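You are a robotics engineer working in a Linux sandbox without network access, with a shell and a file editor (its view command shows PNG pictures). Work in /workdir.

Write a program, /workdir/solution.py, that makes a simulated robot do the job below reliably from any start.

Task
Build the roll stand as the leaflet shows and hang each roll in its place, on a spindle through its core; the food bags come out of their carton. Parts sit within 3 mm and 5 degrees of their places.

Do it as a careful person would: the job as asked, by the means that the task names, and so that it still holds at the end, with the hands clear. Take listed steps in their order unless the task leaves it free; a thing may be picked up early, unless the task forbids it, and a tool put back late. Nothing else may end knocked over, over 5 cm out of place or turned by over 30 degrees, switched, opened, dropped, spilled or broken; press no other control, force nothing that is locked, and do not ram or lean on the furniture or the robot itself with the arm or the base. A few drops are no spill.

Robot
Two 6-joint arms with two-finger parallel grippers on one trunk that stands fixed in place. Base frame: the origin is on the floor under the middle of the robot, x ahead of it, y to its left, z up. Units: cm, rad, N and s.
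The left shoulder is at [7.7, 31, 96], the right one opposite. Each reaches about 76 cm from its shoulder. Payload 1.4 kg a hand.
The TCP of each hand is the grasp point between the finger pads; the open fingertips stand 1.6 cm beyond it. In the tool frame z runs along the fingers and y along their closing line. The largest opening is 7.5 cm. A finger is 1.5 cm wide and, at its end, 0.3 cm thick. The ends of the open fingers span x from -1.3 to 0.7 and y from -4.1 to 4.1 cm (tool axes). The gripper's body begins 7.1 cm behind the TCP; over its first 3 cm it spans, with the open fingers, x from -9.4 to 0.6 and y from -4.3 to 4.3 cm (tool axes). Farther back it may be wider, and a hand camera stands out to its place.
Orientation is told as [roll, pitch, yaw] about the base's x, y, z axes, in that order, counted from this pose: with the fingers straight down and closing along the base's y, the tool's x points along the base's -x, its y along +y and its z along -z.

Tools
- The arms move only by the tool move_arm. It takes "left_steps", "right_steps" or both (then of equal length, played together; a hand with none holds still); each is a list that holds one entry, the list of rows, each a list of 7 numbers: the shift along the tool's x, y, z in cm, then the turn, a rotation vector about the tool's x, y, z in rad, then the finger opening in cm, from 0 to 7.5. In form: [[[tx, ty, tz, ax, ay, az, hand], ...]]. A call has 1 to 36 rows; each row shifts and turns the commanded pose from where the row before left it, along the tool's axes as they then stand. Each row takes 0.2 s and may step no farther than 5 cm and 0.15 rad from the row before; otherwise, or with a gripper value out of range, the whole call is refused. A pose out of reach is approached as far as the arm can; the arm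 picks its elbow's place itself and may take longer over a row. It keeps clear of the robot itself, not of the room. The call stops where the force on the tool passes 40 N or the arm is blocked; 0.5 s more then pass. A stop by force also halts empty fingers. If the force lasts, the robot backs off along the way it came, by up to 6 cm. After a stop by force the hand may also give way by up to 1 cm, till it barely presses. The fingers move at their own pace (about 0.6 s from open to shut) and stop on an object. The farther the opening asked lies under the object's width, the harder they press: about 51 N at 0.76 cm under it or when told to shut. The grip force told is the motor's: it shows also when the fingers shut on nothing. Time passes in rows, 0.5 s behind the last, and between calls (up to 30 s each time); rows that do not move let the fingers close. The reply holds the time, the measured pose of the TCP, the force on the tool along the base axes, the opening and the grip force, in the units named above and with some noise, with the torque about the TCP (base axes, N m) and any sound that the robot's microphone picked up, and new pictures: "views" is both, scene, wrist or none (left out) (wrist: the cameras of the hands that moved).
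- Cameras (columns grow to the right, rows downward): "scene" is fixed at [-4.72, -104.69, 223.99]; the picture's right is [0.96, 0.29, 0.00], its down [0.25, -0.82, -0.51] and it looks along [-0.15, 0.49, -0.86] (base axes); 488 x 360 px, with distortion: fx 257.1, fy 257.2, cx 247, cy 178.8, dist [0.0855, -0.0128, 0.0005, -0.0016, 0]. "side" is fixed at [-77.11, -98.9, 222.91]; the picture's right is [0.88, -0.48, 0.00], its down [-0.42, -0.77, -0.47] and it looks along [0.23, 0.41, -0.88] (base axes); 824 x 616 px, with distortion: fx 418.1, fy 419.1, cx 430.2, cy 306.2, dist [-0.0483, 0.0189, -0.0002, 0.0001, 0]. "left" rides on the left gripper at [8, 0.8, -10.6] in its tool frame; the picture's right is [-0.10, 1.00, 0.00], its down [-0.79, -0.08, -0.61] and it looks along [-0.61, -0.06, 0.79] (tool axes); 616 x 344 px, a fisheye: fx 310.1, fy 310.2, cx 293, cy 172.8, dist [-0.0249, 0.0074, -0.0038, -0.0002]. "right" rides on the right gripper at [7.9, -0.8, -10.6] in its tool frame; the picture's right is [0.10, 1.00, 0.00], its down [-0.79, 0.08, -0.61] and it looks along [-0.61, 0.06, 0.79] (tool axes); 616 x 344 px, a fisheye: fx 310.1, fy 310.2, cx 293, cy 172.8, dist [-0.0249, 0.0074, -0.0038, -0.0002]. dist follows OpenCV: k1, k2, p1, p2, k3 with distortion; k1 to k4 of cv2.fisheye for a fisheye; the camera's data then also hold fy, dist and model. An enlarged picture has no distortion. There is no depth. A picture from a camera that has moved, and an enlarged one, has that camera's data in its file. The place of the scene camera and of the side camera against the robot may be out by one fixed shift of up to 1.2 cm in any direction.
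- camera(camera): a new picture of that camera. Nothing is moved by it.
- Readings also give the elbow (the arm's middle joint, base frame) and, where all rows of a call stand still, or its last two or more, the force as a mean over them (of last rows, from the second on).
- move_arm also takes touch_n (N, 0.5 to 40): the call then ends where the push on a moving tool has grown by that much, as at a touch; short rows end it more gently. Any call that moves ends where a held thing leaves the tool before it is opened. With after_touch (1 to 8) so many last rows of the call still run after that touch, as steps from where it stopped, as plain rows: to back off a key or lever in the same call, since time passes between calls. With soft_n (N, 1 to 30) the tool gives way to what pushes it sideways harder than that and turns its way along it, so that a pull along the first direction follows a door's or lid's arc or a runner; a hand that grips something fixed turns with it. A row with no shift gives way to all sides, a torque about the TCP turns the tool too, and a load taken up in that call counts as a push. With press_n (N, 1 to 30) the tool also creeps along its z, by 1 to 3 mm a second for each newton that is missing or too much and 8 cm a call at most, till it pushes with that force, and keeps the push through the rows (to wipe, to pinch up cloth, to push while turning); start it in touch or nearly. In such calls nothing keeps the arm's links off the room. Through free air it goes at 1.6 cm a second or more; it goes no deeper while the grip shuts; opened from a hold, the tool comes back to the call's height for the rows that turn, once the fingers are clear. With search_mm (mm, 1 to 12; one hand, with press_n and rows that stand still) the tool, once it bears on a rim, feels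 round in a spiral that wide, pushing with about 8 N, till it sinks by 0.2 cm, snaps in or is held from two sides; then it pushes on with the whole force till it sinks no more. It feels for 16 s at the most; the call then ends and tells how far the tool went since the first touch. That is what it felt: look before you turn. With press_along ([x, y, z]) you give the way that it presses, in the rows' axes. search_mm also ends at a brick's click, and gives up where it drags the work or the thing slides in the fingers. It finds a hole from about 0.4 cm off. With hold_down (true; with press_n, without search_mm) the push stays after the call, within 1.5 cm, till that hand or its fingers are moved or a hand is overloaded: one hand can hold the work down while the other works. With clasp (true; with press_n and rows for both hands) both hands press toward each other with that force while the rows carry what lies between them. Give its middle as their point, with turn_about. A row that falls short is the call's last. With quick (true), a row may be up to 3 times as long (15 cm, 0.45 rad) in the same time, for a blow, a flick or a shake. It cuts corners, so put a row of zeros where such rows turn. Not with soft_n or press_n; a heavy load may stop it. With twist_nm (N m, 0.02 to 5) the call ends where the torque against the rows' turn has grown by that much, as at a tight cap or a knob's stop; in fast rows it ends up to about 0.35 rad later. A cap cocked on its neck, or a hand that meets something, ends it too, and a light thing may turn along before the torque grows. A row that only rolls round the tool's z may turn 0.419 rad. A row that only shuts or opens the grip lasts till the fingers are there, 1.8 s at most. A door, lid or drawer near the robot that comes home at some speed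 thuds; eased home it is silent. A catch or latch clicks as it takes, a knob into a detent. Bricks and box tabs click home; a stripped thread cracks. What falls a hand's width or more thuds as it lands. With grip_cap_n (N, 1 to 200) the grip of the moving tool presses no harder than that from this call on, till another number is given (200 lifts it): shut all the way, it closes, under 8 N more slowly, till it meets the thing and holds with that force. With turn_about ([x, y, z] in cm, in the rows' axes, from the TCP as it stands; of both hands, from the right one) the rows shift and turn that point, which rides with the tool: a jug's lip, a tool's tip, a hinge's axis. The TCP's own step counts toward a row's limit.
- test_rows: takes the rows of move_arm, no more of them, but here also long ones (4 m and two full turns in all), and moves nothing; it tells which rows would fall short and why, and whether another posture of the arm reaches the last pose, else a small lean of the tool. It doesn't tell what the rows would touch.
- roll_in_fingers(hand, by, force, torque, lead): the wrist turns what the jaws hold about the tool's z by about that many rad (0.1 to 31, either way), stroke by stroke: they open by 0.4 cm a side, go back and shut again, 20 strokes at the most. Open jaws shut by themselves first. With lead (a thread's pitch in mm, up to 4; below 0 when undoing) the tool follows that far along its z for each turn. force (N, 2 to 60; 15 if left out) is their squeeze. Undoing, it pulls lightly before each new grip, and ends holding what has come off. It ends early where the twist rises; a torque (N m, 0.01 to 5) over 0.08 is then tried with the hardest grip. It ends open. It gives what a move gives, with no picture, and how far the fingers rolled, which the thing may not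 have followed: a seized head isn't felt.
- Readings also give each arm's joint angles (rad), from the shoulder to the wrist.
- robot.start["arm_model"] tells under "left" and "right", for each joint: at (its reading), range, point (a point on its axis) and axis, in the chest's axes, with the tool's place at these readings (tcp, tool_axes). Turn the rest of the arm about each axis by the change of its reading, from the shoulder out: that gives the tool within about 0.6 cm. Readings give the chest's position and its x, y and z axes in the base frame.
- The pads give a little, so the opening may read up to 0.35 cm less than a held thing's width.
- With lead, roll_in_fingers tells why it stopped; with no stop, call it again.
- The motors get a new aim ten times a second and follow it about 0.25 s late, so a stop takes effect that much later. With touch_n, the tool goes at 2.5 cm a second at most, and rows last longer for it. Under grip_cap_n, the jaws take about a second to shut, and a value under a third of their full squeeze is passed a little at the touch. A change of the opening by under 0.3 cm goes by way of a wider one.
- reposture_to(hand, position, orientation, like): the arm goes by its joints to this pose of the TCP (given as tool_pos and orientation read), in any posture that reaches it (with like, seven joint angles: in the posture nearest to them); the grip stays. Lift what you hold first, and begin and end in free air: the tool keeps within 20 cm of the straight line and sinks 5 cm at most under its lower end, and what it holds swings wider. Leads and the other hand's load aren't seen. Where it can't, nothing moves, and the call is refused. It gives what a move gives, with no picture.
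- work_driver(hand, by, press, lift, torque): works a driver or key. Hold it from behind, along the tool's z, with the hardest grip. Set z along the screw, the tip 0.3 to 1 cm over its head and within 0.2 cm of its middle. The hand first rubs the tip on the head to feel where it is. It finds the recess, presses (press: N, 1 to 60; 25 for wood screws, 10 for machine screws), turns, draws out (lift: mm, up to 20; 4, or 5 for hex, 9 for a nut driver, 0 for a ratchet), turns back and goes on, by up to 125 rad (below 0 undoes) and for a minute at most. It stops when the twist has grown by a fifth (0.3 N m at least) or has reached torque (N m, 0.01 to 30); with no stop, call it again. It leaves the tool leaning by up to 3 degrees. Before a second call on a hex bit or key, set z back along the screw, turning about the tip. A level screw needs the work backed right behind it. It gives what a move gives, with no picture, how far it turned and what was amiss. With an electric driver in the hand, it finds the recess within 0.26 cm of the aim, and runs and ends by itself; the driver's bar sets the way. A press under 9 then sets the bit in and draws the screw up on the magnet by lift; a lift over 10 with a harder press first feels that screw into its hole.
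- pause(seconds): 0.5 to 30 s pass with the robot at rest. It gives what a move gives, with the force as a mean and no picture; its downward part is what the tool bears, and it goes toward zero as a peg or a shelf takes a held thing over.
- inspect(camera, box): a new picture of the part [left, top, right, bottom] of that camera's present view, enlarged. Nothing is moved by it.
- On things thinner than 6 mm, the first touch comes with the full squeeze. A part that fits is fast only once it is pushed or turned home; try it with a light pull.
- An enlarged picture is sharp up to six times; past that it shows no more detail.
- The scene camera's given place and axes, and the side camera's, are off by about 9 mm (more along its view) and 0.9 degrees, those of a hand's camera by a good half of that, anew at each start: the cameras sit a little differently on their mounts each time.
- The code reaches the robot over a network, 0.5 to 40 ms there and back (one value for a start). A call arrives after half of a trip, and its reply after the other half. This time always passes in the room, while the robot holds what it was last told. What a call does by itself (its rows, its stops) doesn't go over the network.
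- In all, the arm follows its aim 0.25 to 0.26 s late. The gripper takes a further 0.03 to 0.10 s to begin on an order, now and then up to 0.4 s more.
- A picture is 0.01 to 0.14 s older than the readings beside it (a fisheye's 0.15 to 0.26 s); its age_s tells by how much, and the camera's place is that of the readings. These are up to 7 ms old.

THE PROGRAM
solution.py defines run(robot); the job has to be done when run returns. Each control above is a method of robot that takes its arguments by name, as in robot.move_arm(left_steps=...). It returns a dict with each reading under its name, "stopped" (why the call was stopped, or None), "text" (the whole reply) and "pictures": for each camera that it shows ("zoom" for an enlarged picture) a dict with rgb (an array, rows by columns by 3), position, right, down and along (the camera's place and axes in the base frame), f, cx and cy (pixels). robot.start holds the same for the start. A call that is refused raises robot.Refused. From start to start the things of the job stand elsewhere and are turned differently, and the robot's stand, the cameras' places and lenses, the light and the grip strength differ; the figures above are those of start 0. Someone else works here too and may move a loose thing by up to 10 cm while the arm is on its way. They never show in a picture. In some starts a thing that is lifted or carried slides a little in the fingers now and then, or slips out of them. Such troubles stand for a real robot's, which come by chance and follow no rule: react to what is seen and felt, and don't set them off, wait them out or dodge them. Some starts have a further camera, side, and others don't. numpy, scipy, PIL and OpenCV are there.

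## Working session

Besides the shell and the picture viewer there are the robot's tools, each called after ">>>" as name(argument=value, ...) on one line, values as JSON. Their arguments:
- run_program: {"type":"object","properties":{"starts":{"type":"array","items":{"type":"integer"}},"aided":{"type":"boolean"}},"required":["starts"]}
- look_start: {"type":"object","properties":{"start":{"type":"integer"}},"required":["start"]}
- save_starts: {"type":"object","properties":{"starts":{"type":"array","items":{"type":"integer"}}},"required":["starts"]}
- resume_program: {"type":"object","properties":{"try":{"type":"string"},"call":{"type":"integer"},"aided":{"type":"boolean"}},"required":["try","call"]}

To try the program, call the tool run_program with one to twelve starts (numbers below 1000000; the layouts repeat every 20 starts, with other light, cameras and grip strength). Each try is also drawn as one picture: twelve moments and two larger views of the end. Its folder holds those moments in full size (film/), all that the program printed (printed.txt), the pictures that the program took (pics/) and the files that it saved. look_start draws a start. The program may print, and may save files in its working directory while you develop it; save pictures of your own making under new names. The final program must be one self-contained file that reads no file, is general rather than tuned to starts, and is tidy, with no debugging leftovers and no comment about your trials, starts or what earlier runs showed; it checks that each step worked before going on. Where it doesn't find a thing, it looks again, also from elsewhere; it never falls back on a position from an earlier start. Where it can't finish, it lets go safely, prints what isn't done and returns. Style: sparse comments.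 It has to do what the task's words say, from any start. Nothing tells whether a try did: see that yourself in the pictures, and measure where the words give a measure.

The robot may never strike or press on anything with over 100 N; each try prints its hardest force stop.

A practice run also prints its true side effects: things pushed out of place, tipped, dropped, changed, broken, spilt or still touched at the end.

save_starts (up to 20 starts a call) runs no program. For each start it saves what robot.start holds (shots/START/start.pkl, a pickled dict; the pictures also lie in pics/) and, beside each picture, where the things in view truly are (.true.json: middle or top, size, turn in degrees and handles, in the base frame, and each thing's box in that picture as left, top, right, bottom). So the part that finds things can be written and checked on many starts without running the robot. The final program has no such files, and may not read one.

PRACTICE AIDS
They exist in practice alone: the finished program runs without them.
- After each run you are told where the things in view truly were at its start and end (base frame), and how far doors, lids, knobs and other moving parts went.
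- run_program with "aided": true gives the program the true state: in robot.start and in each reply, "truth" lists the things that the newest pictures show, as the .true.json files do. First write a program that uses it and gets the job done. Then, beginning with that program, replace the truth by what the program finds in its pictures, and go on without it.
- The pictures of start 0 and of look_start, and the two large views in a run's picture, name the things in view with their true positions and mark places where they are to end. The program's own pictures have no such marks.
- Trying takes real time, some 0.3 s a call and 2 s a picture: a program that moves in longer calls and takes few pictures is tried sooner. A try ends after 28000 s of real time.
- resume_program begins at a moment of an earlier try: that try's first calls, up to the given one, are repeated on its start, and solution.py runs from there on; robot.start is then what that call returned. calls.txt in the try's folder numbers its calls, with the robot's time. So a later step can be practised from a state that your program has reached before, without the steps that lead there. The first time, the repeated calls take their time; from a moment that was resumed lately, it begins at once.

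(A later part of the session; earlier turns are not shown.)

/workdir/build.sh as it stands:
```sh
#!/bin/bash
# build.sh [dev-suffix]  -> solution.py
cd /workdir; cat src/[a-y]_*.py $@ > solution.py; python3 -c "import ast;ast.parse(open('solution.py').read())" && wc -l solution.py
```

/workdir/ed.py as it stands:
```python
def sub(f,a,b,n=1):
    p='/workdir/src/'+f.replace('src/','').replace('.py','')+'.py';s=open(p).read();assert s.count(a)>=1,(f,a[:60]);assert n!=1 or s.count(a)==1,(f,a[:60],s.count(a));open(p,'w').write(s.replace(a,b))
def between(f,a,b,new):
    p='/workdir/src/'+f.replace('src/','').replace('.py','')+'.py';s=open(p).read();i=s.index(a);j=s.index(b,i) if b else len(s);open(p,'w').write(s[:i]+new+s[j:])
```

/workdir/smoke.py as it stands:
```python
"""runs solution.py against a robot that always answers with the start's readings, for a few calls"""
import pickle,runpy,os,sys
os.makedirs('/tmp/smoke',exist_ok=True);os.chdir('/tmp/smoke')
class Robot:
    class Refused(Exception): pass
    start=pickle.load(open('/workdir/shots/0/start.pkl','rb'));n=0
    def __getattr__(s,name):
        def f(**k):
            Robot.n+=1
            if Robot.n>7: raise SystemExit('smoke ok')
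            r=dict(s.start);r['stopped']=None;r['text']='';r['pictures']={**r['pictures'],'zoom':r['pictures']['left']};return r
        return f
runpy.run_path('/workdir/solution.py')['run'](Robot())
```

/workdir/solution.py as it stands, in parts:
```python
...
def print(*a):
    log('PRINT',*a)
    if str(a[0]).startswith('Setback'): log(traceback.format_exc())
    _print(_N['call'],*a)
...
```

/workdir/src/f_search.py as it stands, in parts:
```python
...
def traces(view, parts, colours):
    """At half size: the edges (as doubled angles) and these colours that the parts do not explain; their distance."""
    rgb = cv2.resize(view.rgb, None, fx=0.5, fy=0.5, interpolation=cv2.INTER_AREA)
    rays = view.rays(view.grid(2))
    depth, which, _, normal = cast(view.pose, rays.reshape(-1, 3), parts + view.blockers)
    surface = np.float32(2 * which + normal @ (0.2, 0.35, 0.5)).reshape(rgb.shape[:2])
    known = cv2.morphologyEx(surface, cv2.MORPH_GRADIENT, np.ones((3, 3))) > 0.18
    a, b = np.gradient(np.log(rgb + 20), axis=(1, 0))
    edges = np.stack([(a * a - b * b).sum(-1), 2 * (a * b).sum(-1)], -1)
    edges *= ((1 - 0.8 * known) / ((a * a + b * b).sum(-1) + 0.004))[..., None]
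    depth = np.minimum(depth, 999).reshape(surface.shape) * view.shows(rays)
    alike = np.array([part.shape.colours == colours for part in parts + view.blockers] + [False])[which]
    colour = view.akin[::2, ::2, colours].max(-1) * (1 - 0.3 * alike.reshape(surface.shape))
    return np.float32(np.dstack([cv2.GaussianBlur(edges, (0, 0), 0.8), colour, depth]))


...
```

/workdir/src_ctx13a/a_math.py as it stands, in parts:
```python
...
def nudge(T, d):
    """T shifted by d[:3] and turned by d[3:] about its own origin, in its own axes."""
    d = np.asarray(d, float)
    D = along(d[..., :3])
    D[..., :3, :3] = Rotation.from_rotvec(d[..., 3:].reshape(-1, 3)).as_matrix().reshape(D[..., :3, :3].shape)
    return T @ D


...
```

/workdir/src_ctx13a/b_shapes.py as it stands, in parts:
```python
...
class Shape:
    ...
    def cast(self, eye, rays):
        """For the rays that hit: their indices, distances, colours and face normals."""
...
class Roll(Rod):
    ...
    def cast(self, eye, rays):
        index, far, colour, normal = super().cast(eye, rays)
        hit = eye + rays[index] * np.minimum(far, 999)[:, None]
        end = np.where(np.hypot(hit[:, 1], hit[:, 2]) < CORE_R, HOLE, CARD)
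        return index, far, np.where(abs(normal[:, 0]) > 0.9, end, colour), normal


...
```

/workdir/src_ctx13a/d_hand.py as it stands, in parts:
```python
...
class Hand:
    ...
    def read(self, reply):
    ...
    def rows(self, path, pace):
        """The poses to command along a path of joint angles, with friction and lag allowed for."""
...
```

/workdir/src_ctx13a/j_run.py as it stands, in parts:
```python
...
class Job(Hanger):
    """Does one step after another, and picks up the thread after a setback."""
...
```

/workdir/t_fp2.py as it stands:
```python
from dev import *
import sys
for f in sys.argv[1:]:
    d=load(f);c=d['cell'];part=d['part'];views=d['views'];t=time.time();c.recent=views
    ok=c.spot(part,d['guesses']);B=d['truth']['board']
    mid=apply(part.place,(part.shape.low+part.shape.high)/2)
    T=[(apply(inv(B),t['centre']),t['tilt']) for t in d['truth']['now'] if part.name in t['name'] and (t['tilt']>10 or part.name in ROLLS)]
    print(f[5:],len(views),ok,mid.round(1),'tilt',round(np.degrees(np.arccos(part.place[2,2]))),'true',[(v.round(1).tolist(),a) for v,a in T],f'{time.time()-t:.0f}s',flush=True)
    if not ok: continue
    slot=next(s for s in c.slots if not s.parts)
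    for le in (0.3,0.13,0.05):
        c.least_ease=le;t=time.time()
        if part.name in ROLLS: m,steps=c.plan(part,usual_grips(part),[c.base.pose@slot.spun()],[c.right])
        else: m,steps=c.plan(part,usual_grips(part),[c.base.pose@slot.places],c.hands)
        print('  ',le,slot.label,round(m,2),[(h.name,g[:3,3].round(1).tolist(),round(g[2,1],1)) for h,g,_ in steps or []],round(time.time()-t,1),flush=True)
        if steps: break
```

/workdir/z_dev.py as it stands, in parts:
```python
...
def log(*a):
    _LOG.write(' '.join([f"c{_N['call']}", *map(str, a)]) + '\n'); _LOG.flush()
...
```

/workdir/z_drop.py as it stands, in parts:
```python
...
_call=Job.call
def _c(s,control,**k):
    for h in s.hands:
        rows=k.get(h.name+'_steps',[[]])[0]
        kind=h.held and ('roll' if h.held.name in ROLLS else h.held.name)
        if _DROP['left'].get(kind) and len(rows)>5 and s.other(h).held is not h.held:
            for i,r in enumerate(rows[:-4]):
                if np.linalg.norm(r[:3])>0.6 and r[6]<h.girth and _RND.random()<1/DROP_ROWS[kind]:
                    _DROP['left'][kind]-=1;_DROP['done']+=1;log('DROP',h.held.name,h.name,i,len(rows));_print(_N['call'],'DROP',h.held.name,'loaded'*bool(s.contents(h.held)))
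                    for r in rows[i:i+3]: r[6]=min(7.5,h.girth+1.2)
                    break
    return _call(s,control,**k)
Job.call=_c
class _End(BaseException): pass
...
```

```bash
cd /workdir && cat > e.py <<'E'
from ed import *
f='src/f_search.py'
sub(f,'''    alike = np.array([part.shape.colours == colours for part in parts + view.blockers] + [False])[which]
    colour = view.akin[::2, ::2, colours].max(-1) * (1 - 0.3 * alike.reshape(surface.shape))
''','''    colour = view.akin[::2, ::2, colours].max(-1) * (1 - 0.3 * np.isin(expected, colours).reshape(surface.shape))
''')
sub(f,"depth, which, _, normal = cast(view.pose","depth, which, expected, normal = cast(view.pose")
E
python3 e.py; ./build.sh z_dev.py z_run.py; cat t_dall.py | head -30; (python3 t_fp2.py runs/030_start8/det070panel.pkl runs/030_start13/det078panel.pkl runs/030_start16/det059panel.pkl > a.out 2>&1 &) ; python3 t_fp2.py  runs/030_start9/det082panel.pkl runs/030_start3/det073panel.pkl runs/030_start6/det143panel.pkl; sleep 10; cat a.out
```

```text
2917 solution.py
import sys,re
from dev import *
for f in sorted(sum((glob.glob(a) for a in sys.argv[1:]),[])):
    try: d=load(f)
    except Exception as e: print(f,'ERR',e);continue
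    c=d['cell'];part=d['part'];views=d['views']
    n=int(re.search(r'det(\d+)',f)[1]);L=open(f.rsplit('/',1)[0]+'/log.txt').read()
    ref=[' '.join(l.split()[1:4]) for l in L.splitlines() if re.match(rf'\s*{n}\s+(FOUND|WRONG) {part.name}',l)]
    if part.name=='white' and ref and ',-40.' in ref[0]: continue
    best=[];tp=Job.try_place
    def t(s,part,views,doubt):
        m=tp(s,part,views,doubt);best.append(m*s.plausible(part)*(1-.35*deceptive(part.place)));return m
    Job.try_place=t;t0=time.time();r=c.detect(part,views,d['guesses']);Job.try_place=tp
    print(f[5:],len(views),r,part.place[:3,3].round(1),np.sort(best)[::-1][:3],len(best),'%.0fs'%(time.time()-t0),ref,flush=True)
030_start9/det082panel.pkl 8 True [11.2 19.2  2.5] tilt 92 true [([11.2, 19.2, 2.5], 91)] 39s
   0.3 right panel 1.05 [('left', [-12.8, 0.3, 3.2], np.float64(-1.0)), ('right', [1.2, 0.0, 6.6], np.float64(0.0))] 13.4
030_start3/det073panel.pkl 7 True [10.5 14.3  7.5] tilt 46 true [([11.2, 11.6, 4.7], 44)] 39s
   0.3 right panel 1.26 [('left', [-4.7, 0.0, 5.4], np.float64(0.0))] 0.1
030_start6/det143panel.pkl 6 True [ 7.2 24.2  3.1] tilt 90 true [([7.3, 24.6, 2.9], 90)] 28s
   0.3 left panel -1.02 [('left', [-11.6, 1.2, 3.3], np.float64(-1.0)), ('right', [10.3, -0.0, 8.6], np.float64(0.0)), ('left', [1.2, 0.0, 6.6], np.float64(0.0))] 18.9
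030_start8/det070panel.pkl 7 True [ 5.8 -0.6  2. ] tilt 90 true [([5.8, -0.7, 2.1], 90)] 32s
   0.3 right panel -inf [] 28.5
   0.13 right panel 0.1 [('left', [-11.6, 1.2, 3.3], np.float64(-1.0)), ('right', [1.2, 0.0, 6.6], np.float64(0.0))] 15.9
030_start13/det078panel.pkl 9 True [ 9.2 14.5  3.3] tilt 86 true [([9.2, 14.3, 3.2], 85)] 49s
   0.3 right panel 0.65 [('left', [-11.6, 1.2, 3.3], np.float64(-1.0)), ('right', [0.0, 0.0, 6.4], np.float64(0.0))] 13.1
```

```bash
cd /workdir && cat > e.py <<'E'
from ed import *
f='z_drop.py'
sub(f,'''                    for r in rows[i:i+3]: r[6]=min(7.5,h.girth+1.2)
                    break
''','''                    for r in rows[i:i+3]: r[6]=min(7.5,h.girth+1.2)
                    k[h.name+'_steps']=[rows[:i+3]+[[0.0]*7]*3]
                    return {**_call(s,control,**k),'stopped':'the held thing left the tool'}
''')
E
python3 e.py; cat > z_opt.py <<'E'
import random
_K=random.SystemRandom().random()<0.67
DROP_COUNT=dict(panel=1) if _K else dict(rail=1);DROP_ROWS=dict(panel=25,rail=45,spindle=50,roll=70);MAX_SETBACKS=5;STOP_AT=2 if _K else 4
E
./build.sh z_dev.py z_run.py z_opt.py z_drop.py && python3 smoke.py 2>&1 | tail -3; rm -rf src_ctx14a; cp -r src src_ctx14a; df -h /workdir | tail -1
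```

```text
2951 solution.py
smoke ok
/dev/vda        252G   18G   64G  22% /Traceback (most recent call last):
  File "/workdir/e.py", line 3, in <module>
    sub(f,'''                    for r in rows[i:i+3]: r[6]=min(7.5,h.girth+1.2)
    ~~~^^^^^^^^^^^^^^^^^^^^^^^^^^^^^^^^^^^^^^^^^^^^^^^^^^^^^^^^^^^^^^^^^^^^^^^^^
                        break
                        ^^^^^
    ...<2 lines>...
                        return {**_call(s,control,**k),'stopped':'the held thing left the tool'}
                        ^^^^^^^^^^^^^^^^^^^^^^^^^^^^^^^^^^^^^^^^^^^^^^^^^^^^^^^^^^^^^^^^^^^^^^^^
    ''')
    ^^^^
  File "/workdir/ed.py", line 2, in sub
    p='/workdir/src/'+f.replace('src/','').replace('.py','')+'.py';s=open(p).read();assert s.count(a)>=1,(f,a[:60]);assert n!=1 or s.count(a)==1,(f,a[:60],s.count(a));open(p,'w').write(s.replace(a,b))
                                                                     ~~~~^^^
FileNotFoundError: [Errno 2] No such file or directory: '/workdir/src/z_drop.py'
```

```bash
cd /workdir && grep -n "def nudge" -A8 src/a_math.py; python3 - <<'E'
s=open('z_drop.py').read()
a='''                    for r in rows[i:i+3]: r[6]=min(7.5,h.girth+1.2)
                    break
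    return _call(s,control,**k)
Job.call=_c
'''
b='''                    for r in rows[i:i+3]: r[6]=min(7.5,h.girth+1.2)
                    k[h.name+'_steps']=[rows[:i+3]+[[0.0]*7]*3];T=h.command
                    for r in rows[:i+3]: T=nudge(T,np.array(r[:6]))
                    _DROP['cmd']=T
                    return {**_call(s,control,**k),'stopped':'the held thing left the tool'}
    return _call(s,control,**k)
Job.call=_c
_send=Job.send
def _sd(s,hand,*a,**k):
    r=_send(s,hand,*a,**k)
    if 'cmd' in _DROP: hand.command=_DROP.pop('cmd')
    return r
Job.send=_sd
'''
assert a in s
open('z_drop.py','w').write(s.replace(a,b))
E
./build.sh z_dev.py z_run.py z_opt.py z_drop.py && python3 smoke.py 2>&1 | tail -3
```

```text
59:def nudge(T, d):
60-    """T shifted by d[:3] and turned by d[3:] about its own origin, in its own axes."""
61-    d = np.asarray(d, float)
62-    D = along(d[..., :3])
63-    D[..., :3, :3] = Rotation.from_rotvec(d[..., 3:].reshape(-1, 3)).as_matrix().reshape(D[..., :3, :3].shape)
64-    return T @ D
65-
66-
67-def offset(A, B):
2960 solution.py
smoke ok
```

>>> run_program(starts=[260,261,262,263,264,265,266,267,268,269,270,271], aided=true)

```text
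start 260: the program ran to its end; ended at 2749 s after 359 calls; force stops 0; side effects: none; picture: runs/033_start260/film.png
truly, at the start (base frame, cm): roll stand base middle [55.5, 0.2, 76.1], turned -90.0 degrees; slotted side panel middle [55.3, 42.7, 80.9], turned 0.0 degrees; notched tie rail middle [55.3, 35.1, 77.1], turned 0.0 degrees; slotted side panel middle [55.3, 38.9, 80.9], turned 0.0 degrees; notched tie rail middle [55.3, 31.3, 77.1], turned 0.0 degrees; roll spindle middle [55.4, 28.0, 76.5], turned 0.0 degrees; white food bag roll middle [50.2, -40.5, 77.0], turned 0.0 degrees; roll spindle middle [55.4, 24.7, 76.5], turned 0.0 degrees; blue cling film roll middle [55.7, -25.9, 76.5], turned 0.0 degrees; roll spindle middle [55.4, 21.4, 76.5], turned 0.0 degrees; brown baking paper roll middle [55.6, -18.6, 76.9], turned 0.0 degrees; roll spindle middle [55.4, 18.1, 76.5], turned 0.0 degrees; silver foil roll middle [55.7, -33.2, 76.5], turned 0.0 degrees; opened carton middle [56.0, -40.5, 78.3], turned -90.0 degrees; green parts board middle [66.0, 0.3, 75.1], turned -90.0 degrees
truly, at the end (base frame, cm): roll stand base middle [55.2, -0.9, 76.1], turned -94.0 degrees; slotted side panel middle [54.4, -12.1, 82.4], turned -4.0 degrees; notched tie rail middle [55.4, 35.1, 77.1], turned 0.0 degrees; slotted side panel middle [19.0, -8.5, 5.1], turned 30.0 degrees; notched tie rail middle [55.3, 31.3, 77.1], turned 1.0 degrees; roll spindle middle [55.4, 28.0, 76.5], turned 0.0 degrees; white food bag roll middle [50.2, -40.5, 77.0], turned 0.0 degrees; roll spindle middle [55.3, 24.6, 76.5], turned 0.0 degrees; blue cling film roll middle [55.7, -25.9, 76.5], turned 0.0 degrees; roll spindle middle [55.4, 21.4,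 76.5], turned 0.0 degrees; brown baking paper roll middle [55.6, -18.4, 76.9], turned 0.0 degrees; roll spindle middle [55.4, 18.1, 76.5], turned 0.0 degrees; silver foil roll middle [55.7, -33.2, 76.5], turned 0.0 degrees; opened carton middle [56.0, -40.5, 78.3], turned -90.0 degrees; roll stand leaflet middle [83.3, -27.6, 88.0], turned -81.0 degrees; green parts board middle [66.0, 0.3, 75.1], turned -90.0 degrees
43 DROP panel 
44 Setback: the panel slipped out of the left hand.
71 Setback: the panel is not where it was.
90 Setback: the panel is not where it was.
93 Setback: the panel slipped out of the left hand.
161 Setback: the left panel is missing.
199 Setback: the left panel is missing.
236 Setback: the left panel is missing.
280 Setback: the left panel is missing.
319 Setback: the left panel is missing.
359 Setback: the left panel is missing.
gave up 359

start 261: the program ran to its end; ended at 500 s after 167 calls; force stops 0; side effects: none; picture: runs/033_start261/film.png
truly, at the start (base frame, cm): roll stand base middle [42.8, 6.2, 76.1], turned -87.0 degrees; slotted side panel middle [40.6, 48.6, 80.9], turned 3.0 degrees; notched tie rail middle [41.0, 41.0, 77.1], turned 3.0 degrees; slotted side panel middle [40.8, 44.8, 80.9], turned 3.0 degrees; notched tie rail middle [41.2, 37.2, 77.1], turned 3.0 degrees; roll spindle middle [41.4, 33.9, 76.5], turned 3.0 degrees; white food bag roll middle [39.4, -34.8, 77.0], turned 3.0 degrees; roll spindle middle [41.5, 30.6, 76.5], turned 3.0 degrees; blue cling film roll middle [44.1, -19.9, 76.5], turned 3.0 degrees; roll spindle middle [41.7, 27.3, 76.5], turned 3.0 degrees; brown baking paper roll middle [43.7, -12.6, 76.9], turned 3.0 degrees; roll spindle middle [41.9,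 24.0, 76.5], turned 3.0 degrees; silver foil roll middle [39.7, -27.4, 76.5], turned 2.0 degrees; opened carton middle [45.1, -34.5, 78.3], turned -87.0 degrees; green parts board middle [53.3, 6.7, 75.1], turned -87.0 degrees; roll stand leaflet middle [72.2, -14.4, 88.0], turned -87.0 degrees
truly, at the end (base frame, cm): roll stand base middle [42.8, 6.2, 76.1], turned -87.0 degrees; slotted side panel middle [42.3, 17.3, 82.4], turned 3.0 degrees; notched tie rail middle [41.0, 41.0, 77.1], turned 3.0 degrees; slotted side panel middle [43.4, -5.0, 82.4], turned 3.0 degrees; notched tie rail middle [41.5, 37.1, 77.7], turned 5.0 degrees; roll spindle middle [41.8, 33.2, 76.9], turned 9.0 degrees; white food bag roll middle [37.5, -35.9, 77.0], turned -9.0 degrees; roll spindle middle [42.4, 28.4, 77.0], turned 20.0 degrees; blue cling film roll middle [39.7, -19.8, 76.5], turned 4.0 degrees; roll spindle middle [53.2, 12.2, 76.9], turned 38.0 degrees; brown baking paper roll middle [41.7, -12.8, 76.9], turned 2.0 degrees; roll spindle middle [41.9, 23.9, 76.5], turned 3.0 degrees; silver foil roll middle [39.7, -27.4, 76.5], turned 2.0 degrees; green parts board middle [53.3, 6.7, 75.1], turned -87.0 degrees; opened carton middle [42.8, -37.1, 78.3], turned -100.0 degrees
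44 DROP panel 
45 Setback: the panel slipped out of the left hand.
66 Setback: the panel slipped out of the left hand.
96 Setback: the panel is not where it was.
121 Setback: the left hand cannot get out of the way.
recovered 167

start 262: the program ran to its end; ended at 319 s after 126 calls; force stops 0; side effects: none; picture: runs/033_start262/film.png
truly, at the start (base frame, cm): roll stand base middle [46.5, -8.0, 76.1], turned -87.0 degrees; slotted side panel middle [44.1, 34.4, 80.9], turned 3.0 degrees; notched tie rail middle [44.5, 26.8, 77.1], turned 3.0 degrees; slotted side panel middle [44.3, 30.6, 80.9], turned 3.0 degrees; notched tie rail middle [44.7, 23.0, 77.1], turned 3.0 degrees; roll spindle middle [44.9, 19.7, 76.5], turned 3.0 degrees; white food bag roll middle [43.3, -49.0, 77.0], turned 3.0 degrees; roll spindle middle [44.6, 42.5, 74.1], turned 2.0 degrees; blue cling film roll middle [48.0, -34.1, 76.5], turned 3.0 degrees; roll spindle middle [45.3, 13.1, 76.5], turned 3.0 degrees; brown baking paper roll middle [47.6, -26.8, 76.9], turned 3.0 degrees; roll spindle middle [45.5, 9.8, 76.5], turned 3.0 degrees; silver foil roll middle [48.4, -41.4, 76.5], turned 3.0 degrees; opened carton middle [49.0, -48.7, 78.3], turned -87.0 degrees; green parts board middle [57.0, -7.5, 75.1], turned -87.0 degrees
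truly, at the end (base frame, cm): roll stand base middle [46.5, -8.0, 76.1], turned -87.0 degrees; slotted side panel middle [45.9, 3.1, 82.4], turned 3.0 degrees; notched tie rail middle [44.5, 26.8, 77.1], turned 3.0 degrees; slotted side panel middle [47.2, -19.2, 82.4], turned 3.0 degrees; notched tie rail middle [44.7, 23.0, 77.1], turned 3.0 degrees; roll spindle middle [44.9, 19.7, 76.5], turned 3.0 degrees; white food bag roll middle [43.3, -49.0, 77.0], turned 3.0 degrees; roll spindle middle [44.6, 42.5, 74.1], turned 2.0 degrees; blue cling film roll middle [48.0, -34.1, 76.5], turned 3.0 degrees; roll spindle middle [45.3, 13.1, 76.5], turned 3.0 degrees; brown baking paper roll middle [47.6, -26.8, 76.9], turned 3.0 degrees; roll spindle middle [45.5, 9.8, 76.5], turned 3.0 degrees; silver foil roll middle [48.4, -41.4, 76.5], turned 3.0 degrees; green parts board middle [57.0, -7.5, 75.1], turned -87.0 degrees; roll stand leaflet middle [76.1, -28.4, 88.0], turned -87.0 degrees; opened carton middle [49.0, -48.7, 78.3], turned -87.0 degrees
93 DROP panel 
94 Setback: the panel slipped out of the left hand.
recovered 126

start 263: the program ran to its end; ended at 420 s after 160 calls; force stops 0; side effects: none; picture: runs/033_start263/film.png
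truly, at the start (base frame, cm): roll stand base middle [51.7, 2.3, 76.1], turned -88.0 degrees; slotted side panel middle [49.9, 44.8, 80.9], turned 2.0 degrees; notched tie rail middle [50.2, 37.2, 77.1], turned 2.0 degrees; slotted side panel middle [50.1, 41.0, 80.9], turned 2.0 degrees; notched tie rail middle [50.4, 33.4, 77.1], turned 2.0 degrees; roll spindle middle [50.5, 30.1, 76.5], turned 2.0 degrees; white food bag roll middle [48.0, -38.6, 77.0], turned 2.0 degrees; roll spindle middle [50.7, 26.8, 76.5], turned 2.0 degrees; blue cling film roll middle [52.8, -23.7, 76.5], turned 2.0 degrees; roll spindle middle [50.8, 23.5, 76.5], turned 2.0 degrees; brown baking paper roll middle [52.5, -16.4, 76.9], turned 2.0 degrees; roll spindle middle [51.0, 20.2, 76.5], turned 2.0 degrees; silver foil roll middle [53.1, -31.0, 76.5], turned 2.0 degrees; opened carton middle [53.7, -38.3, 78.3], turned -88.0 degrees; green parts board middle [62.2, 2.8, 75.1], turned -88.0 degrees
truly, at the end (base frame, cm): roll stand base middle [51.7, 2.3, 76.1], turned -88.0 degrees; slotted side panel middle [51.3, 13.5, 82.4], turned 2.0 degrees; notched tie rail middle [50.2, 37.2, 77.1], turned 2.0 degrees; slotted side panel middle [52.3, -8.8, 82.4], turned 3.0 degrees; notched tie rail middle [50.4, 33.4, 77.1], turned 2.0 degrees; roll spindle middle [50.5, 30.1, 76.5], turned 2.0 degrees; white food bag roll middle [43.5, -41.2, 77.0], turned -25.0 degrees; roll spindle middle [50.7, 26.8, 76.5], turned 2.0 degrees; blue cling film roll middle [52.1, -23.5, 76.5], turned 2.0 degrees; roll spindle middle [50.8, 23.5, 76.5], turned 2.0 degrees; brown baking paper roll middle [52.5, -16.4, 76.9], turned 2.0 degrees; roll spindle middle [51.0, 20.2, 76.5], turned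 2.0 degrees; silver foil roll middle [43.9, -31.3, 76.8], turned -42.0 degrees; green parts board middle [62.2, 2.8, 75.1], turned -88.0 degrees
43 DROP panel 
44 Setback: the panel slipped out of the left hand.
72 Setback: the panel is not where it was.
recovered 160

start 264: the program ran to its end; ended at 624 s after 175 calls; force stops 0; side effects: none; picture: runs/033_start264/film.png
truly, at the start (base frame, cm): roll stand base middle [43.3, -1.3, 76.1], turned -88.0 degrees; slotted side panel middle [41.5, 41.1, 80.9], turned 2.0 degrees; notched tie rail middle [41.9, 33.5, 77.1], turned 2.0 degrees; slotted side panel middle [41.7, 37.3, 80.9], turned 2.0 degrees; notched tie rail middle [42.0, 29.7, 77.1], turned 2.0 degrees; roll spindle middle [42.1, 26.4, 76.5], turned 2.0 degrees; white food bag roll middle [36.2, -50.4, 75.5], turned 171.0 degrees; roll spindle middle [42.3, 23.1, 76.5], turned 2.0 degrees; blue cling film roll middle [44.3, -27.4, 76.5], turned 2.0 degrees; roll spindle middle [42.4, 19.8, 76.5], turned 2.0 degrees; brown baking paper roll middle [44.0, -20.1, 76.9], turned 2.0 degrees; roll spindle middle [42.5, 16.5, 76.5], turned 2.0 degrees; silver foil roll middle [44.6, -34.7, 76.5], turned 2.0 degrees; green parts board middle [53.8, -0.9, 75.1], turned -88.0 degrees; opened carton middle [45.1, -42.0, 78.3], turned -88.0 degrees
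truly, at the end (base frame, cm): roll stand base middle [43.3, -1.3, 76.1], turned -88.0 degrees; slotted side panel middle [42.9, 9.9, 82.4], turned 2.0 degrees; notched tie rail middle [41.9, 33.5, 77.1], turned 2.0 degrees; slotted side panel middle [43.8, -12.5, 82.4], turned 2.0 degrees; notched tie rail middle [42.0, 29.7, 77.1], turned 2.0 degrees; roll spindle middle [42.1, 26.4, 76.5], turned 2.0 degrees; white food bag roll middle [36.2, -50.4, 75.5], turned 171.0 degrees; roll spindle middle [42.3, 23.1, 76.5], turned 2.0 degrees; blue cling film roll middle [44.3, -27.4, 76.5], turned 2.0 degrees; roll spindle middle [42.6, 20.2, 76.9], turned -1.0 degrees; brown baking paper roll middle [44.0, -20.1, 76.9], turned 2.0 degrees; roll spindle middle [43.0, 15.3, 76.1], turned 12.0 degrees; silver foil roll middle [44.6, -34.7, 76.5], turned 2.0 degrees; green parts board middle [53.8, -0.9, 75.1], turned -88.0 degrees; opened carton middle [44.3, -42.2, 78.3], turned -90.0 degrees
43 DROP panel 
44 Setback: the panel slipped out of the left hand.
82 Setback: the panel is not where it was.
93 Setback: the left hand cannot reach its goal.
116 Setback: the panel is not where it was.
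recovered 175

start 265: the program ran to its end; ended at 432 s after 170 calls; force stops 0; side effects: none; picture: runs/033_start265/film.png
truly, at the start (base frame, cm): roll stand base middle [45.9, 4.5, 76.1], turned 88.0 degrees; slotted side panel middle [46.7, 44.4, 80.9], turned -1.0 degrees; notched tie rail middle [46.6, 36.8, 77.1], turned -1.0 degrees; slotted side panel middle [46.6, 40.6, 80.9], turned -1.0 degrees; notched tie rail middle [46.5, 33.0, 77.1], turned -1.0 degrees; roll spindle middle [46.5, 29.7, 76.5], turned -1.0 degrees; white food bag roll middle [40.2, -38.7, 77.0], turned -1.0 degrees; roll spindle middle [46.4, 26.4, 76.5], turned -1.0 degrees; blue cling film roll middle [45.9, -24.2, 76.5], turned -1.0 degrees; roll spindle middle [46.4, 23.1, 76.5], turned -1.0 degrees; brown baking paper roll middle [45.9, -16.9, 76.9], turned -1.0 degrees; roll spindle middle [46.4, 19.8, 76.5], turned -1.0 degrees; silver foil roll middle [45.8, -31.5, 76.5], turned -1.0 degrees; green parts board middle [56.7, 1.8, 75.1], turned -91.0 degrees; opened carton middle [45.9, -38.8, 78.3], turned -91.0 degrees
truly, at the end (base frame, cm): roll stand base middle [45.9, 4.5, 76.1], turned 88.0 degrees; slotted side panel middle [46.2, 15.7, 82.4], turned -2.0 degrees; notched tie rail middle [33.6, 4.8, 80.9], turned -92.0 degrees; slotted side panel middle [45.4, -6.7, 82.4], turned -2.0 degrees; notched tie rail middle [58.0, 4.1, 86.3], turned -92.0 degrees; roll spindle middle [46.5, 29.7, 76.5], turned -1.0 degrees; white food bag roll middle [40.2, -38.7, 77.0], turned -1.0 degrees; roll spindle middle [46.4, 26.4, 76.5], turned -1.0 degrees; blue cling film roll middle [45.9, -24.2, 76.5], turned -1.0 degrees; roll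 spindle middle [46.4, 23.1, 76.5], turned -1.0 degrees; brown baking paper roll middle [45.9, -16.9, 76.9], turned -1.0 degrees; roll spindle middle [46.4, 19.8, 76.5], turned -1.0 degrees; silver foil roll middle [45.8, -31.5, 76.5], turned -1.0 degrees; green parts board middle [56.7, 1.8, 75.1], turned -91.0 degrees; opened carton middle [45.9, -38.8, 78.3], turned -91.0 degrees
99 DROP rail 
100 Setback: the rail slipped out of the left hand.
recovered 170

start 266: the program ran to its end; ended at 661 s after 158 calls; force stops 0; side effects: none; picture: runs/033_start266/film.png
truly, at the start (base frame, cm): roll stand base middle [46.1, 8.3, 76.1], turned -90.0 degrees; slotted side panel middle [45.9, 50.8, 80.9], turned 0.0 degrees; notched tie rail middle [45.9, 43.2, 77.1], turned 0.0 degrees; slotted side panel middle [45.9, 47.0, 80.9], turned 0.0 degrees; notched tie rail middle [46.0, 39.4, 77.1], turned 0.0 degrees; roll spindle middle [46.0, 36.1, 76.5], turned 0.0 degrees; white food bag roll middle [35.4, -44.1, 75.5], turned -7.0 degrees; roll spindle middle [46.0, 32.8, 76.5], turned 0.0 degrees; blue cling film roll middle [46.2, -17.8, 76.5], turned 0.0 degrees; roll spindle middle [46.0, 29.5, 76.5], turned 0.0 degrees; brown baking paper roll middle [46.2, -10.5, 76.9], turned 0.0 degrees; roll spindle middle [46.0, 26.2, 76.5], turned 0.0 degrees; silver foil roll middle [46.2, -25.1, 76.5], turned 0.0 degrees; green parts board middle [56.6, 8.4, 75.1], turned -90.0 degrees; opened carton middle [46.5, -32.4, 78.3], turned -90.0 degrees
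truly, at the end (base frame, cm): roll stand base middle [46.1, 8.3, 76.1], turned -90.0 degrees; slotted side panel middle [46.1, -2.9, 82.4], turned 0.0 degrees; notched tie rail middle [45.9, 43.2, 77.1], turned 0.0 degrees; slotted side panel middle [52.7, 24.0, 77.2], turned 12.0 degrees; notched tie rail middle [46.0, 39.4, 77.1], turned 0.0 degrees; roll spindle middle [46.0, 36.1, 76.5], turned 1.0 degrees; white food bag roll middle [35.4, -44.1, 75.5], turned -7.0 degrees; roll spindle middle [48.4, 33.6, 77.0], turned 5.0 degrees; blue cling film roll middle [46.2, -17.8, 76.5], turned 0.0 degrees; roll spindle middle [39.5, 29.4, 76.4], turned -3.0 degrees; brown baking paper roll middle [46.2, -10.5, 76.9], turned 0.0 degrees; roll spindle middle [46.0, 26.1, 76.5], turned 0.0 degrees; silver foil roll middle [46.2, -25.1, 76.5], turned 0.0 degrees; green parts board middle [56.6, 8.4, 75.1], turned -90.0 degrees
43 DROP panel 
44 Setback: the panel slipped out of the left hand.
91 Setback: no hand can bring the panel to its place.
105 Setback: no hand can bring the panel to its place.
116 Setback: no hand can bring the panel to its place.
131 Setback: no hand can bring the panel to its place.
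144 Setback: no hand can bring the panel to its place.
158 Setback: no hand can bring the panel to its place.
gave up 158

start 267: the program ran to its end; ended at 386 s after 140 calls; force stops 0; side effects: none; picture: runs/033_start267/film.png
truly, at the start (base frame, cm): roll stand base middle [51.8, -13.6, 76.1], turned -89.0 degrees; slotted side panel middle [50.9, 28.9, 80.9], turned 1.0 degrees; notched tie rail middle [51.1, 21.3, 77.1], turned 1.0 degrees; slotted side panel middle [51.0, 25.1, 80.9], turned 1.0 degrees; notched tie rail middle [51.1, 17.5, 77.1], turned 1.0 degrees; roll spindle middle [51.2, 14.2, 76.5], turned 1.0 degrees; white food bag roll middle [44.9, -64.0, 75.6], turned -178.0 degrees; roll spindle middle [51.3, 10.9, 76.5], turned 1.0 degrees; blue cling film roll middle [52.3, -39.7, 76.5], turned 1.0 degrees; roll spindle middle [51.4, 7.6, 76.5], turned 1.0 degrees; brown baking paper roll middle [52.2, -32.4, 76.9], turned 1.0 degrees; roll spindle middle [51.4, 4.3, 76.5], turned 1.0 degrees; silver foil roll middle [52.5, -47.0, 76.5], turned 1.0 degrees; opened carton middle [52.9, -54.3, 78.3], turned -89.0 degrees
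truly, at the end (base frame, cm): roll stand base middle [51.8, -13.6, 76.1], turned -89.0 degrees; slotted side panel middle [51.6, -2.4, 82.4], turned 1.0 degrees; notched tie rail middle [51.1, 21.3, 77.1], turned 1.0 degrees; slotted side panel middle [52.0, -24.8, 82.4], turned 1.0 degrees; notched tie rail middle [51.1, 17.5, 77.1], turned 1.0 degrees; roll spindle middle [51.2, 14.2, 76.5], turned 1.0 degrees; white food bag roll middle [44.9, -64.0, 75.6], turned -178.0 degrees; roll spindle middle [51.3, 10.9, 76.5], turned 1.0 degrees; blue cling film roll middle [52.3, -39.7, 76.5], turned 1.0 degrees; roll spindle middle [51.4, 7.6, 76.5], turned 1.0 degrees; brown baking paper roll middle [52.2, -32.4, 76.9], turned 1.0 degrees; roll spindle middle [51.4, 4.3, 76.5], turned 1.0 degrees; silver foil roll middle [52.5, -47.0, 76.5], turned 1.0 degrees; green parts board middle [62.3, -13.4, 75.1], turned -89.0 degrees; roll stand leaflet middle [80.6, -35.0, 88.0], turned -89.0 degrees; opened carton middle [52.9, -54.3, 78.3], turned -89.0 degrees
44 DROP panel 
45 Setback: the panel slipped out of the left hand.
recovered 140

start 268: the program ran to its end; ended at 688 s after 202 calls; force stops 0; side effects: none; picture: runs/033_start268/film.png
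truly, at the start (base frame, cm): roll stand base middle [47.7, -3.4, 76.1], turned -92.0 degrees; slotted side panel middle [48.9, 39.1, 80.9], turned -2.0 degrees; notched tie rail middle [48.7, 31.5, 77.1], turned -2.0 degrees; slotted side panel middle [48.8, 35.3, 80.9], turned -2.0 degrees; notched tie rail middle [48.6, 27.7, 77.1], turned -2.0 degrees; roll spindle middle [48.5, 24.4, 76.5], turned -2.0 degrees; white food bag roll middle [43.9, -54.8, 75.6], turned -10.0 degrees; roll spindle middle [48.4, 21.1, 76.5], turned -2.0 degrees; blue cling film roll middle [46.9, -29.5, 76.5], turned -2.0 degrees; roll spindle middle [48.3, 17.8, 76.5], turned -2.0 degrees; brown baking paper roll middle [47.2, -22.2, 76.9], turned -2.0 degrees; roll spindle middle [48.2, 14.5, 76.5], turned -2.0 degrees; silver foil roll middle [46.7, -36.8, 76.5], turned -2.0 degrees; opened carton middle [46.8, -44.1, 78.3], turned -92.0 degrees; green parts board middle [58.2, -3.7, 75.1], turned -92.0 degrees
truly, at the end (base frame, cm): roll stand base middle [47.7, -3.4, 76.1], turned -92.0 degrees; slotted side panel middle [47.4, -14.6, 82.4], turned -2.0 degrees; notched tie rail middle [49.3, 31.0, 77.7], turned 2.0 degrees; slotted side panel middle [48.1, 7.8, 82.4], turned -1.0 degrees; notched tie rail middle [49.3, 27.2, 77.7], turned 2.0 degrees; roll spindle middle [48.5, 24.4, 76.5], turned -2.0 degrees; white food bag roll middle [43.9, -54.8, 75.6], turned -10.0 degrees; roll spindle middle [48.5, 20.5, 76.9], turned 2.0 degrees; blue cling film roll middle [46.9, -29.5, 76.5], turned -2.0 degrees; roll spindle middle [48.3, 17.8, 76.5], turned -2.0 degrees; brown baking paper roll middle [47.2, -22.2, 76.9], turned -2.0 degrees; roll spindle middle [48.2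, 14.5, 76.5], turned -2.0 degrees; silver foil roll middle [46.7, -36.8, 76.5], turned -2.0 degrees; green parts board middle [58.2, -3.7, 75.1], turned -92.0 degrees
42 DROP panel 
43 Setback: the panel slipped out of the left hand.
105 Setback: the left panel is missing.
142 Setback: the panel is not where it was.
155 Setback: the panel is not where it was.
recovered 202

start 269: the program ran to its end; ended at 405 s after 118 calls; force stops 0; side effects: none; picture: runs/033_start269/film.png
truly, at the start (base frame, cm): roll stand base middle [35.5, 11.1, 76.1], turned -90.0 degrees; slotted side panel middle [35.1, 53.6, 80.9], turned 0.0 degrees; notched tie rail middle [35.2, 46.0, 77.1], turned 0.0 degrees; slotted side panel middle [35.2, 49.8, 80.9], turned 0.0 degrees; notched tie rail middle [35.2, 42.2, 77.1], turned 0.0 degrees; roll spindle middle [35.2, 38.9, 76.5], turned 0.0 degrees; white food bag roll middle [30.3, -29.6, 77.0], turned 0.0 degrees; roll spindle middle [35.3, 35.6, 76.5], turned 0.0 degrees; blue cling film roll middle [42.9, -14.7, 76.5], turned 1.0 degrees; roll spindle middle [35.3, 32.3, 76.5], turned 0.0 degrees; brown baking paper roll middle [35.6, -7.7, 76.9], turned 0.0 degrees; roll spindle middle [35.3, 29.0, 76.5], turned 0.0 degrees; silver foil roll middle [35.7, -22.3, 76.5], turned 0.0 degrees; green parts board middle [45.9, 11.2, 75.1], turned -90.0 degrees; opened carton middle [36.0, -29.6, 78.3], turned -90.0 degrees; roll stand leaflet middle [64.0, -10.7, 88.0], turned -90.0 degrees
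truly, at the end (base frame, cm): roll stand base middle [35.5, 11.1, 76.1], turned -90.0 degrees; slotted side panel middle [35.5, 22.3, 82.4], turned 0.0 degrees; notched tie rail middle [35.2, 46.0, 77.1], turned 1.0 degrees; slotted side panel middle [35.6, -0.1, 82.4], turned 1.0 degrees; notched tie rail middle [35.2, 42.2, 77.1], turned 0.0 degrees; roll spindle middle [35.2, 38.9, 76.5], turned 0.0 degrees; white food bag roll middle [30.3, -29.6, 77.0], turned 0.0 degrees; roll spindle middle [35.3, 35.6, 76.5], turned 0.0 degrees; blue cling film roll middle [42.9, -14.7, 76.5], turned 1.0 degrees; roll spindle middle [35.3, 32.3, 76.5], turned 0.0 degrees; brown baking paper roll middle [35.6, -7.7, 76.9], turned 0.0 degrees; roll spindle middle [35.3, 29.0, 76.5], turned 0.0 degrees; silver foil roll middle [35.7, -22.3, 76.5], turned 0.0 degrees; green parts board middle [45.9, 11.2, 75.1], turned -90.0 degrees; roll stand leaflet middle [64.0, -10.7, 88.0], turned -90.0 degrees; opened carton middle [36.0, -29.6, 78.3], turned -90.0 degrees
44 DROP panel 
45 Setback: the panel slipped out of the left hand.
recovered 118

start 270: the program ran to its end; ended at 1151 s after 510 calls; force stops 0; side effects: none; picture: runs/033_start270/film.png
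truly, at the start (base frame, cm): roll stand base middle [41.2, -13.3, 76.1], turned -90.0 degrees; slotted side panel middle [41.3, 29.2, 80.9], turned 0.0 degrees; notched tie rail middle [41.3, 21.6, 77.1], turned 0.0 degrees; slotted side panel middle [41.3, 25.4, 80.9], turned 0.0 degrees; notched tie rail middle [41.3, 17.8, 77.1], turned 0.0 degrees; roll spindle middle [41.3, 14.5, 76.5], turned 0.0 degrees; white food bag roll middle [26.3, -52.8, 76.7], turned 88.0 degrees; roll spindle middle [41.3, 11.2, 76.5], turned 0.0 degrees; blue cling film roll middle [45.7, -39.8, 76.5], turned -170.0 degrees; roll spindle middle [41.3, 7.9, 76.5], turned 0.0 degrees; brown baking paper roll middle [41.2, -32.1, 76.9], turned 0.0 degrees; roll spindle middle [41.3, 4.6, 76.5], turned 0.0 degrees; silver foil roll middle [41.2, -46.7, 76.5], turned 0.0 degrees; opened carton middle [41.4, -54.0, 78.3], turned -90.0 degrees; green parts board middle [51.7, -13.3, 75.1], turned -90.0 degrees
truly, at the end (base frame, cm): roll stand base middle [41.2, -13.3, 76.1], turned -90.0 degrees; slotted side panel middle [41.3, -2.1, 82.4], turned 0.0 degrees; notched tie rail middle [29.1, -13.2, 80.9], turned -90.0 degrees; slotted side panel middle [41.2, -24.5, 82.4], turned 0.0 degrees; notched tie rail middle [53.5, -13.3, 86.3], turned 90.0 degrees; roll spindle middle [38.4, -13.3, 83.0], turned -90.0 degrees; white food bag roll middle [32.9, -13.3, 81.0], turned -90.0 degrees; roll spindle middle [44.0, -13.2, 84.2], turned -90.0 degrees; blue cling film roll middle [38.4, -13.4, 82.3], turned -90.0 degrees; roll spindle middle [49.6, -13.2, 85.4], turned -90.0 degrees; brown baking paper roll middle [43.9, -13.3, 83.5], turned 90.0 degrees; roll spindle middle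 [32.8, -13.3, 81.7], turned -90.0 degrees; silver foil roll middle [49.7, -13.3, 84.7], turned 90.0 degrees; opened carton middle [41.4, -54.0, 78.3], turned -90.0 degrees
510 The stand is built and the rolls hang.
510 1150.8 1963

start 271: the program ran to its end; ended at 267 s after 106 calls; force stops 0; side effects: none; picture: runs/033_start271/film.png
truly, at the start (base frame, cm): roll stand base middle [50.6, 11.4, 76.1], turned -92.0 degrees; slotted side panel middle [51.8, 53.9, 80.9], turned -2.0 degrees; notched tie rail middle [51.6, 46.3, 77.1], turned -2.0 degrees; slotted side panel middle [51.7, 50.1, 80.9], turned -2.0 degrees; notched tie rail middle [51.5, 42.5, 77.1], turned -2.0 degrees; roll spindle middle [51.4, 39.1, 76.5], turned -2.0 degrees; white food bag roll middle [44.2, -39.9, 75.5], turned -15.0 degrees; roll spindle middle [51.3, 35.8, 76.5], turned -2.0 degrees; blue cling film roll middle [49.8, -14.7, 76.5], turned -2.0 degrees; roll spindle middle [51.2, 32.6, 76.5], turned -2.0 degrees; brown baking paper roll middle [50.0, -7.4, 76.9], turned -2.0 degrees; roll spindle middle [51.1, 29.3, 76.5], turned -2.0 degrees; silver foil roll middle [49.6, -22.0, 76.5], turned -2.0 degrees; opened carton middle [49.6, -29.3, 78.3], turned -92.0 degrees; green parts board middle [61.1, 11.1, 75.1], turned -92.0 degrees
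truly, at the end (base frame, cm): roll stand base middle [50.6, 11.4, 76.1], turned -92.0 degrees; slotted side panel middle [50.9, 22.6, 82.4], turned -2.0 degrees; notched tie rail middle [51.6, 46.3, 77.1], turned -2.0 degrees; slotted side panel middle [50.3, 0.2, 82.4], turned -2.0 degrees; notched tie rail middle [51.5, 42.5, 77.1], turned -2.0 degrees; roll spindle middle [51.4, 39.2, 76.5], turned -2.0 degrees; white food bag roll middle [44.2, -39.9, 75.5], turned -15.0 degrees; roll spindle middle [51.3, 35.9, 76.5], turned -2.0 degrees; blue cling film roll middle [49.8, -14.7, 76.5], turned -2.0 degrees; roll spindle middle [51.2, 32.6, 76.5], turned -2.0 degrees; brown baking paper roll middle [50.0, -7.4, 76.9], turned -2.0 degrees; roll spindle middle [51.1, 29.3, 76.5], turned -2.0 degrees; silver foil roll middle [49.6, -22.0, 76.5], turned -2.0 degrees; green parts board middle [61.1, 11.1, 75.1], turned -92.0 degrees; roll stand leaflet middle [78.3, -11.4, 88.0], turned -92.0 degrees; opened carton middle [49.6, -29.3, 78.3], turned -92.0 degrees
71 DROP panel 
72 Setback: the panel slipped out of the left hand.
recovered 106
```

```bash
cd /workdir; ./build.sh && awk 'length>120{print FILENAME": "FNR}' solution.py; python3 -m pyflakes solution.py 2>&1 | head; python3 - <<'E'
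import ast,re,collections
s=open('solution.py').read();t=ast.parse(s)
names=[n.name for n in ast.walk(t) if isinstance(n,(ast.FunctionDef,ast.ClassDef))]+[x.id for n in t.body if isinstance(n,ast.Assign) for tg in n.targets for x in ast.walk(tg) if isinstance(x,ast.Name)]
w=collections.Counter(re.findall(r'\w+',s));print([n for n in names if w[n]<2])
E
python3 lg.py 033_start260 1 86 94 | cut -c1-200 | head -40; python3 lg.py 033_start266 0 88 110 | cut -c1-200 | head -30
```

```text
2742 solution.py
python3.13: No module named pyflakes
[]
== runs/033_start260/log.txt
86 fit29 4.8s 729:0.72 504:0.63
86 fit30 6.1s 757:0.72 528:0.61
86 RELOCATE panel (0,0,0|0,0,0) -> False
86 watch right
88 fit31 4.3s 526:0.67 495:0.64
88 fit32 4.0s 540:0.73 492:0.66
88 RELOCATE panel (1.24,-0.64,-0.18|1.6,1.2,-7) -> False
88 watch right
90 fit33 2.8s 747:0.68 497:0.67
90 fit34 1.4s 759:0.71 503:0.66
90 RELOCATE panel (-8.82,-12.73,0.81|8.1,-9.2,-74.5) -> False -> False
90 !! fill the panel is not where it was
90 PRINT Setback: the panel is not where it was.
90 RECOVER 3 t=280
92 scan
92 watch left
93 reply stopped in row 14 (left hand): the held thing left the tool; the commanded pose is now the measured one ['heard: thud, thud', 'stopped in row 14 (left hand): the held thing left the tool; the
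93 forget panel
93 !! watch the panel slipped out of the left hand
93 PRINT Setback: the panel slipped out of the left hand.
93 RECOVER 4 t=295
== runs/033_start266/log.txt
91 MOVED slotted side panel -0.1,-11.2,7.7 tilt 0 near 6.7,15.7,2.5
91 STEP t=320
91 forget panel
91 PRINT Setback: no hand can bring the panel to its place.
91 RECOVER 1 t=320
97 locate left
99 locate left
102 locate left
105 FOUND panel (5.4,21.4,3.5|99,-2,11)
105 STEP t=384
105 forget panel
105 PRINT Setback: no hand can bring the panel to its place.
105 RECOVER 2 t=384
```

```bash
cd /workdir && ./build.sh z_dev.py z_run.py && python3 smoke.py 2>&1 | tail -1; ./build.sh && cp solution.py sol_034.py && python3 -c "import solution; print(solution.run)" && grep -c "log(\|pickle\|open(" solution.py
```

```text
2917 solution.py
smoke ok
2742 solution.py
<function run at 0x7f4ba955b600>
9
```

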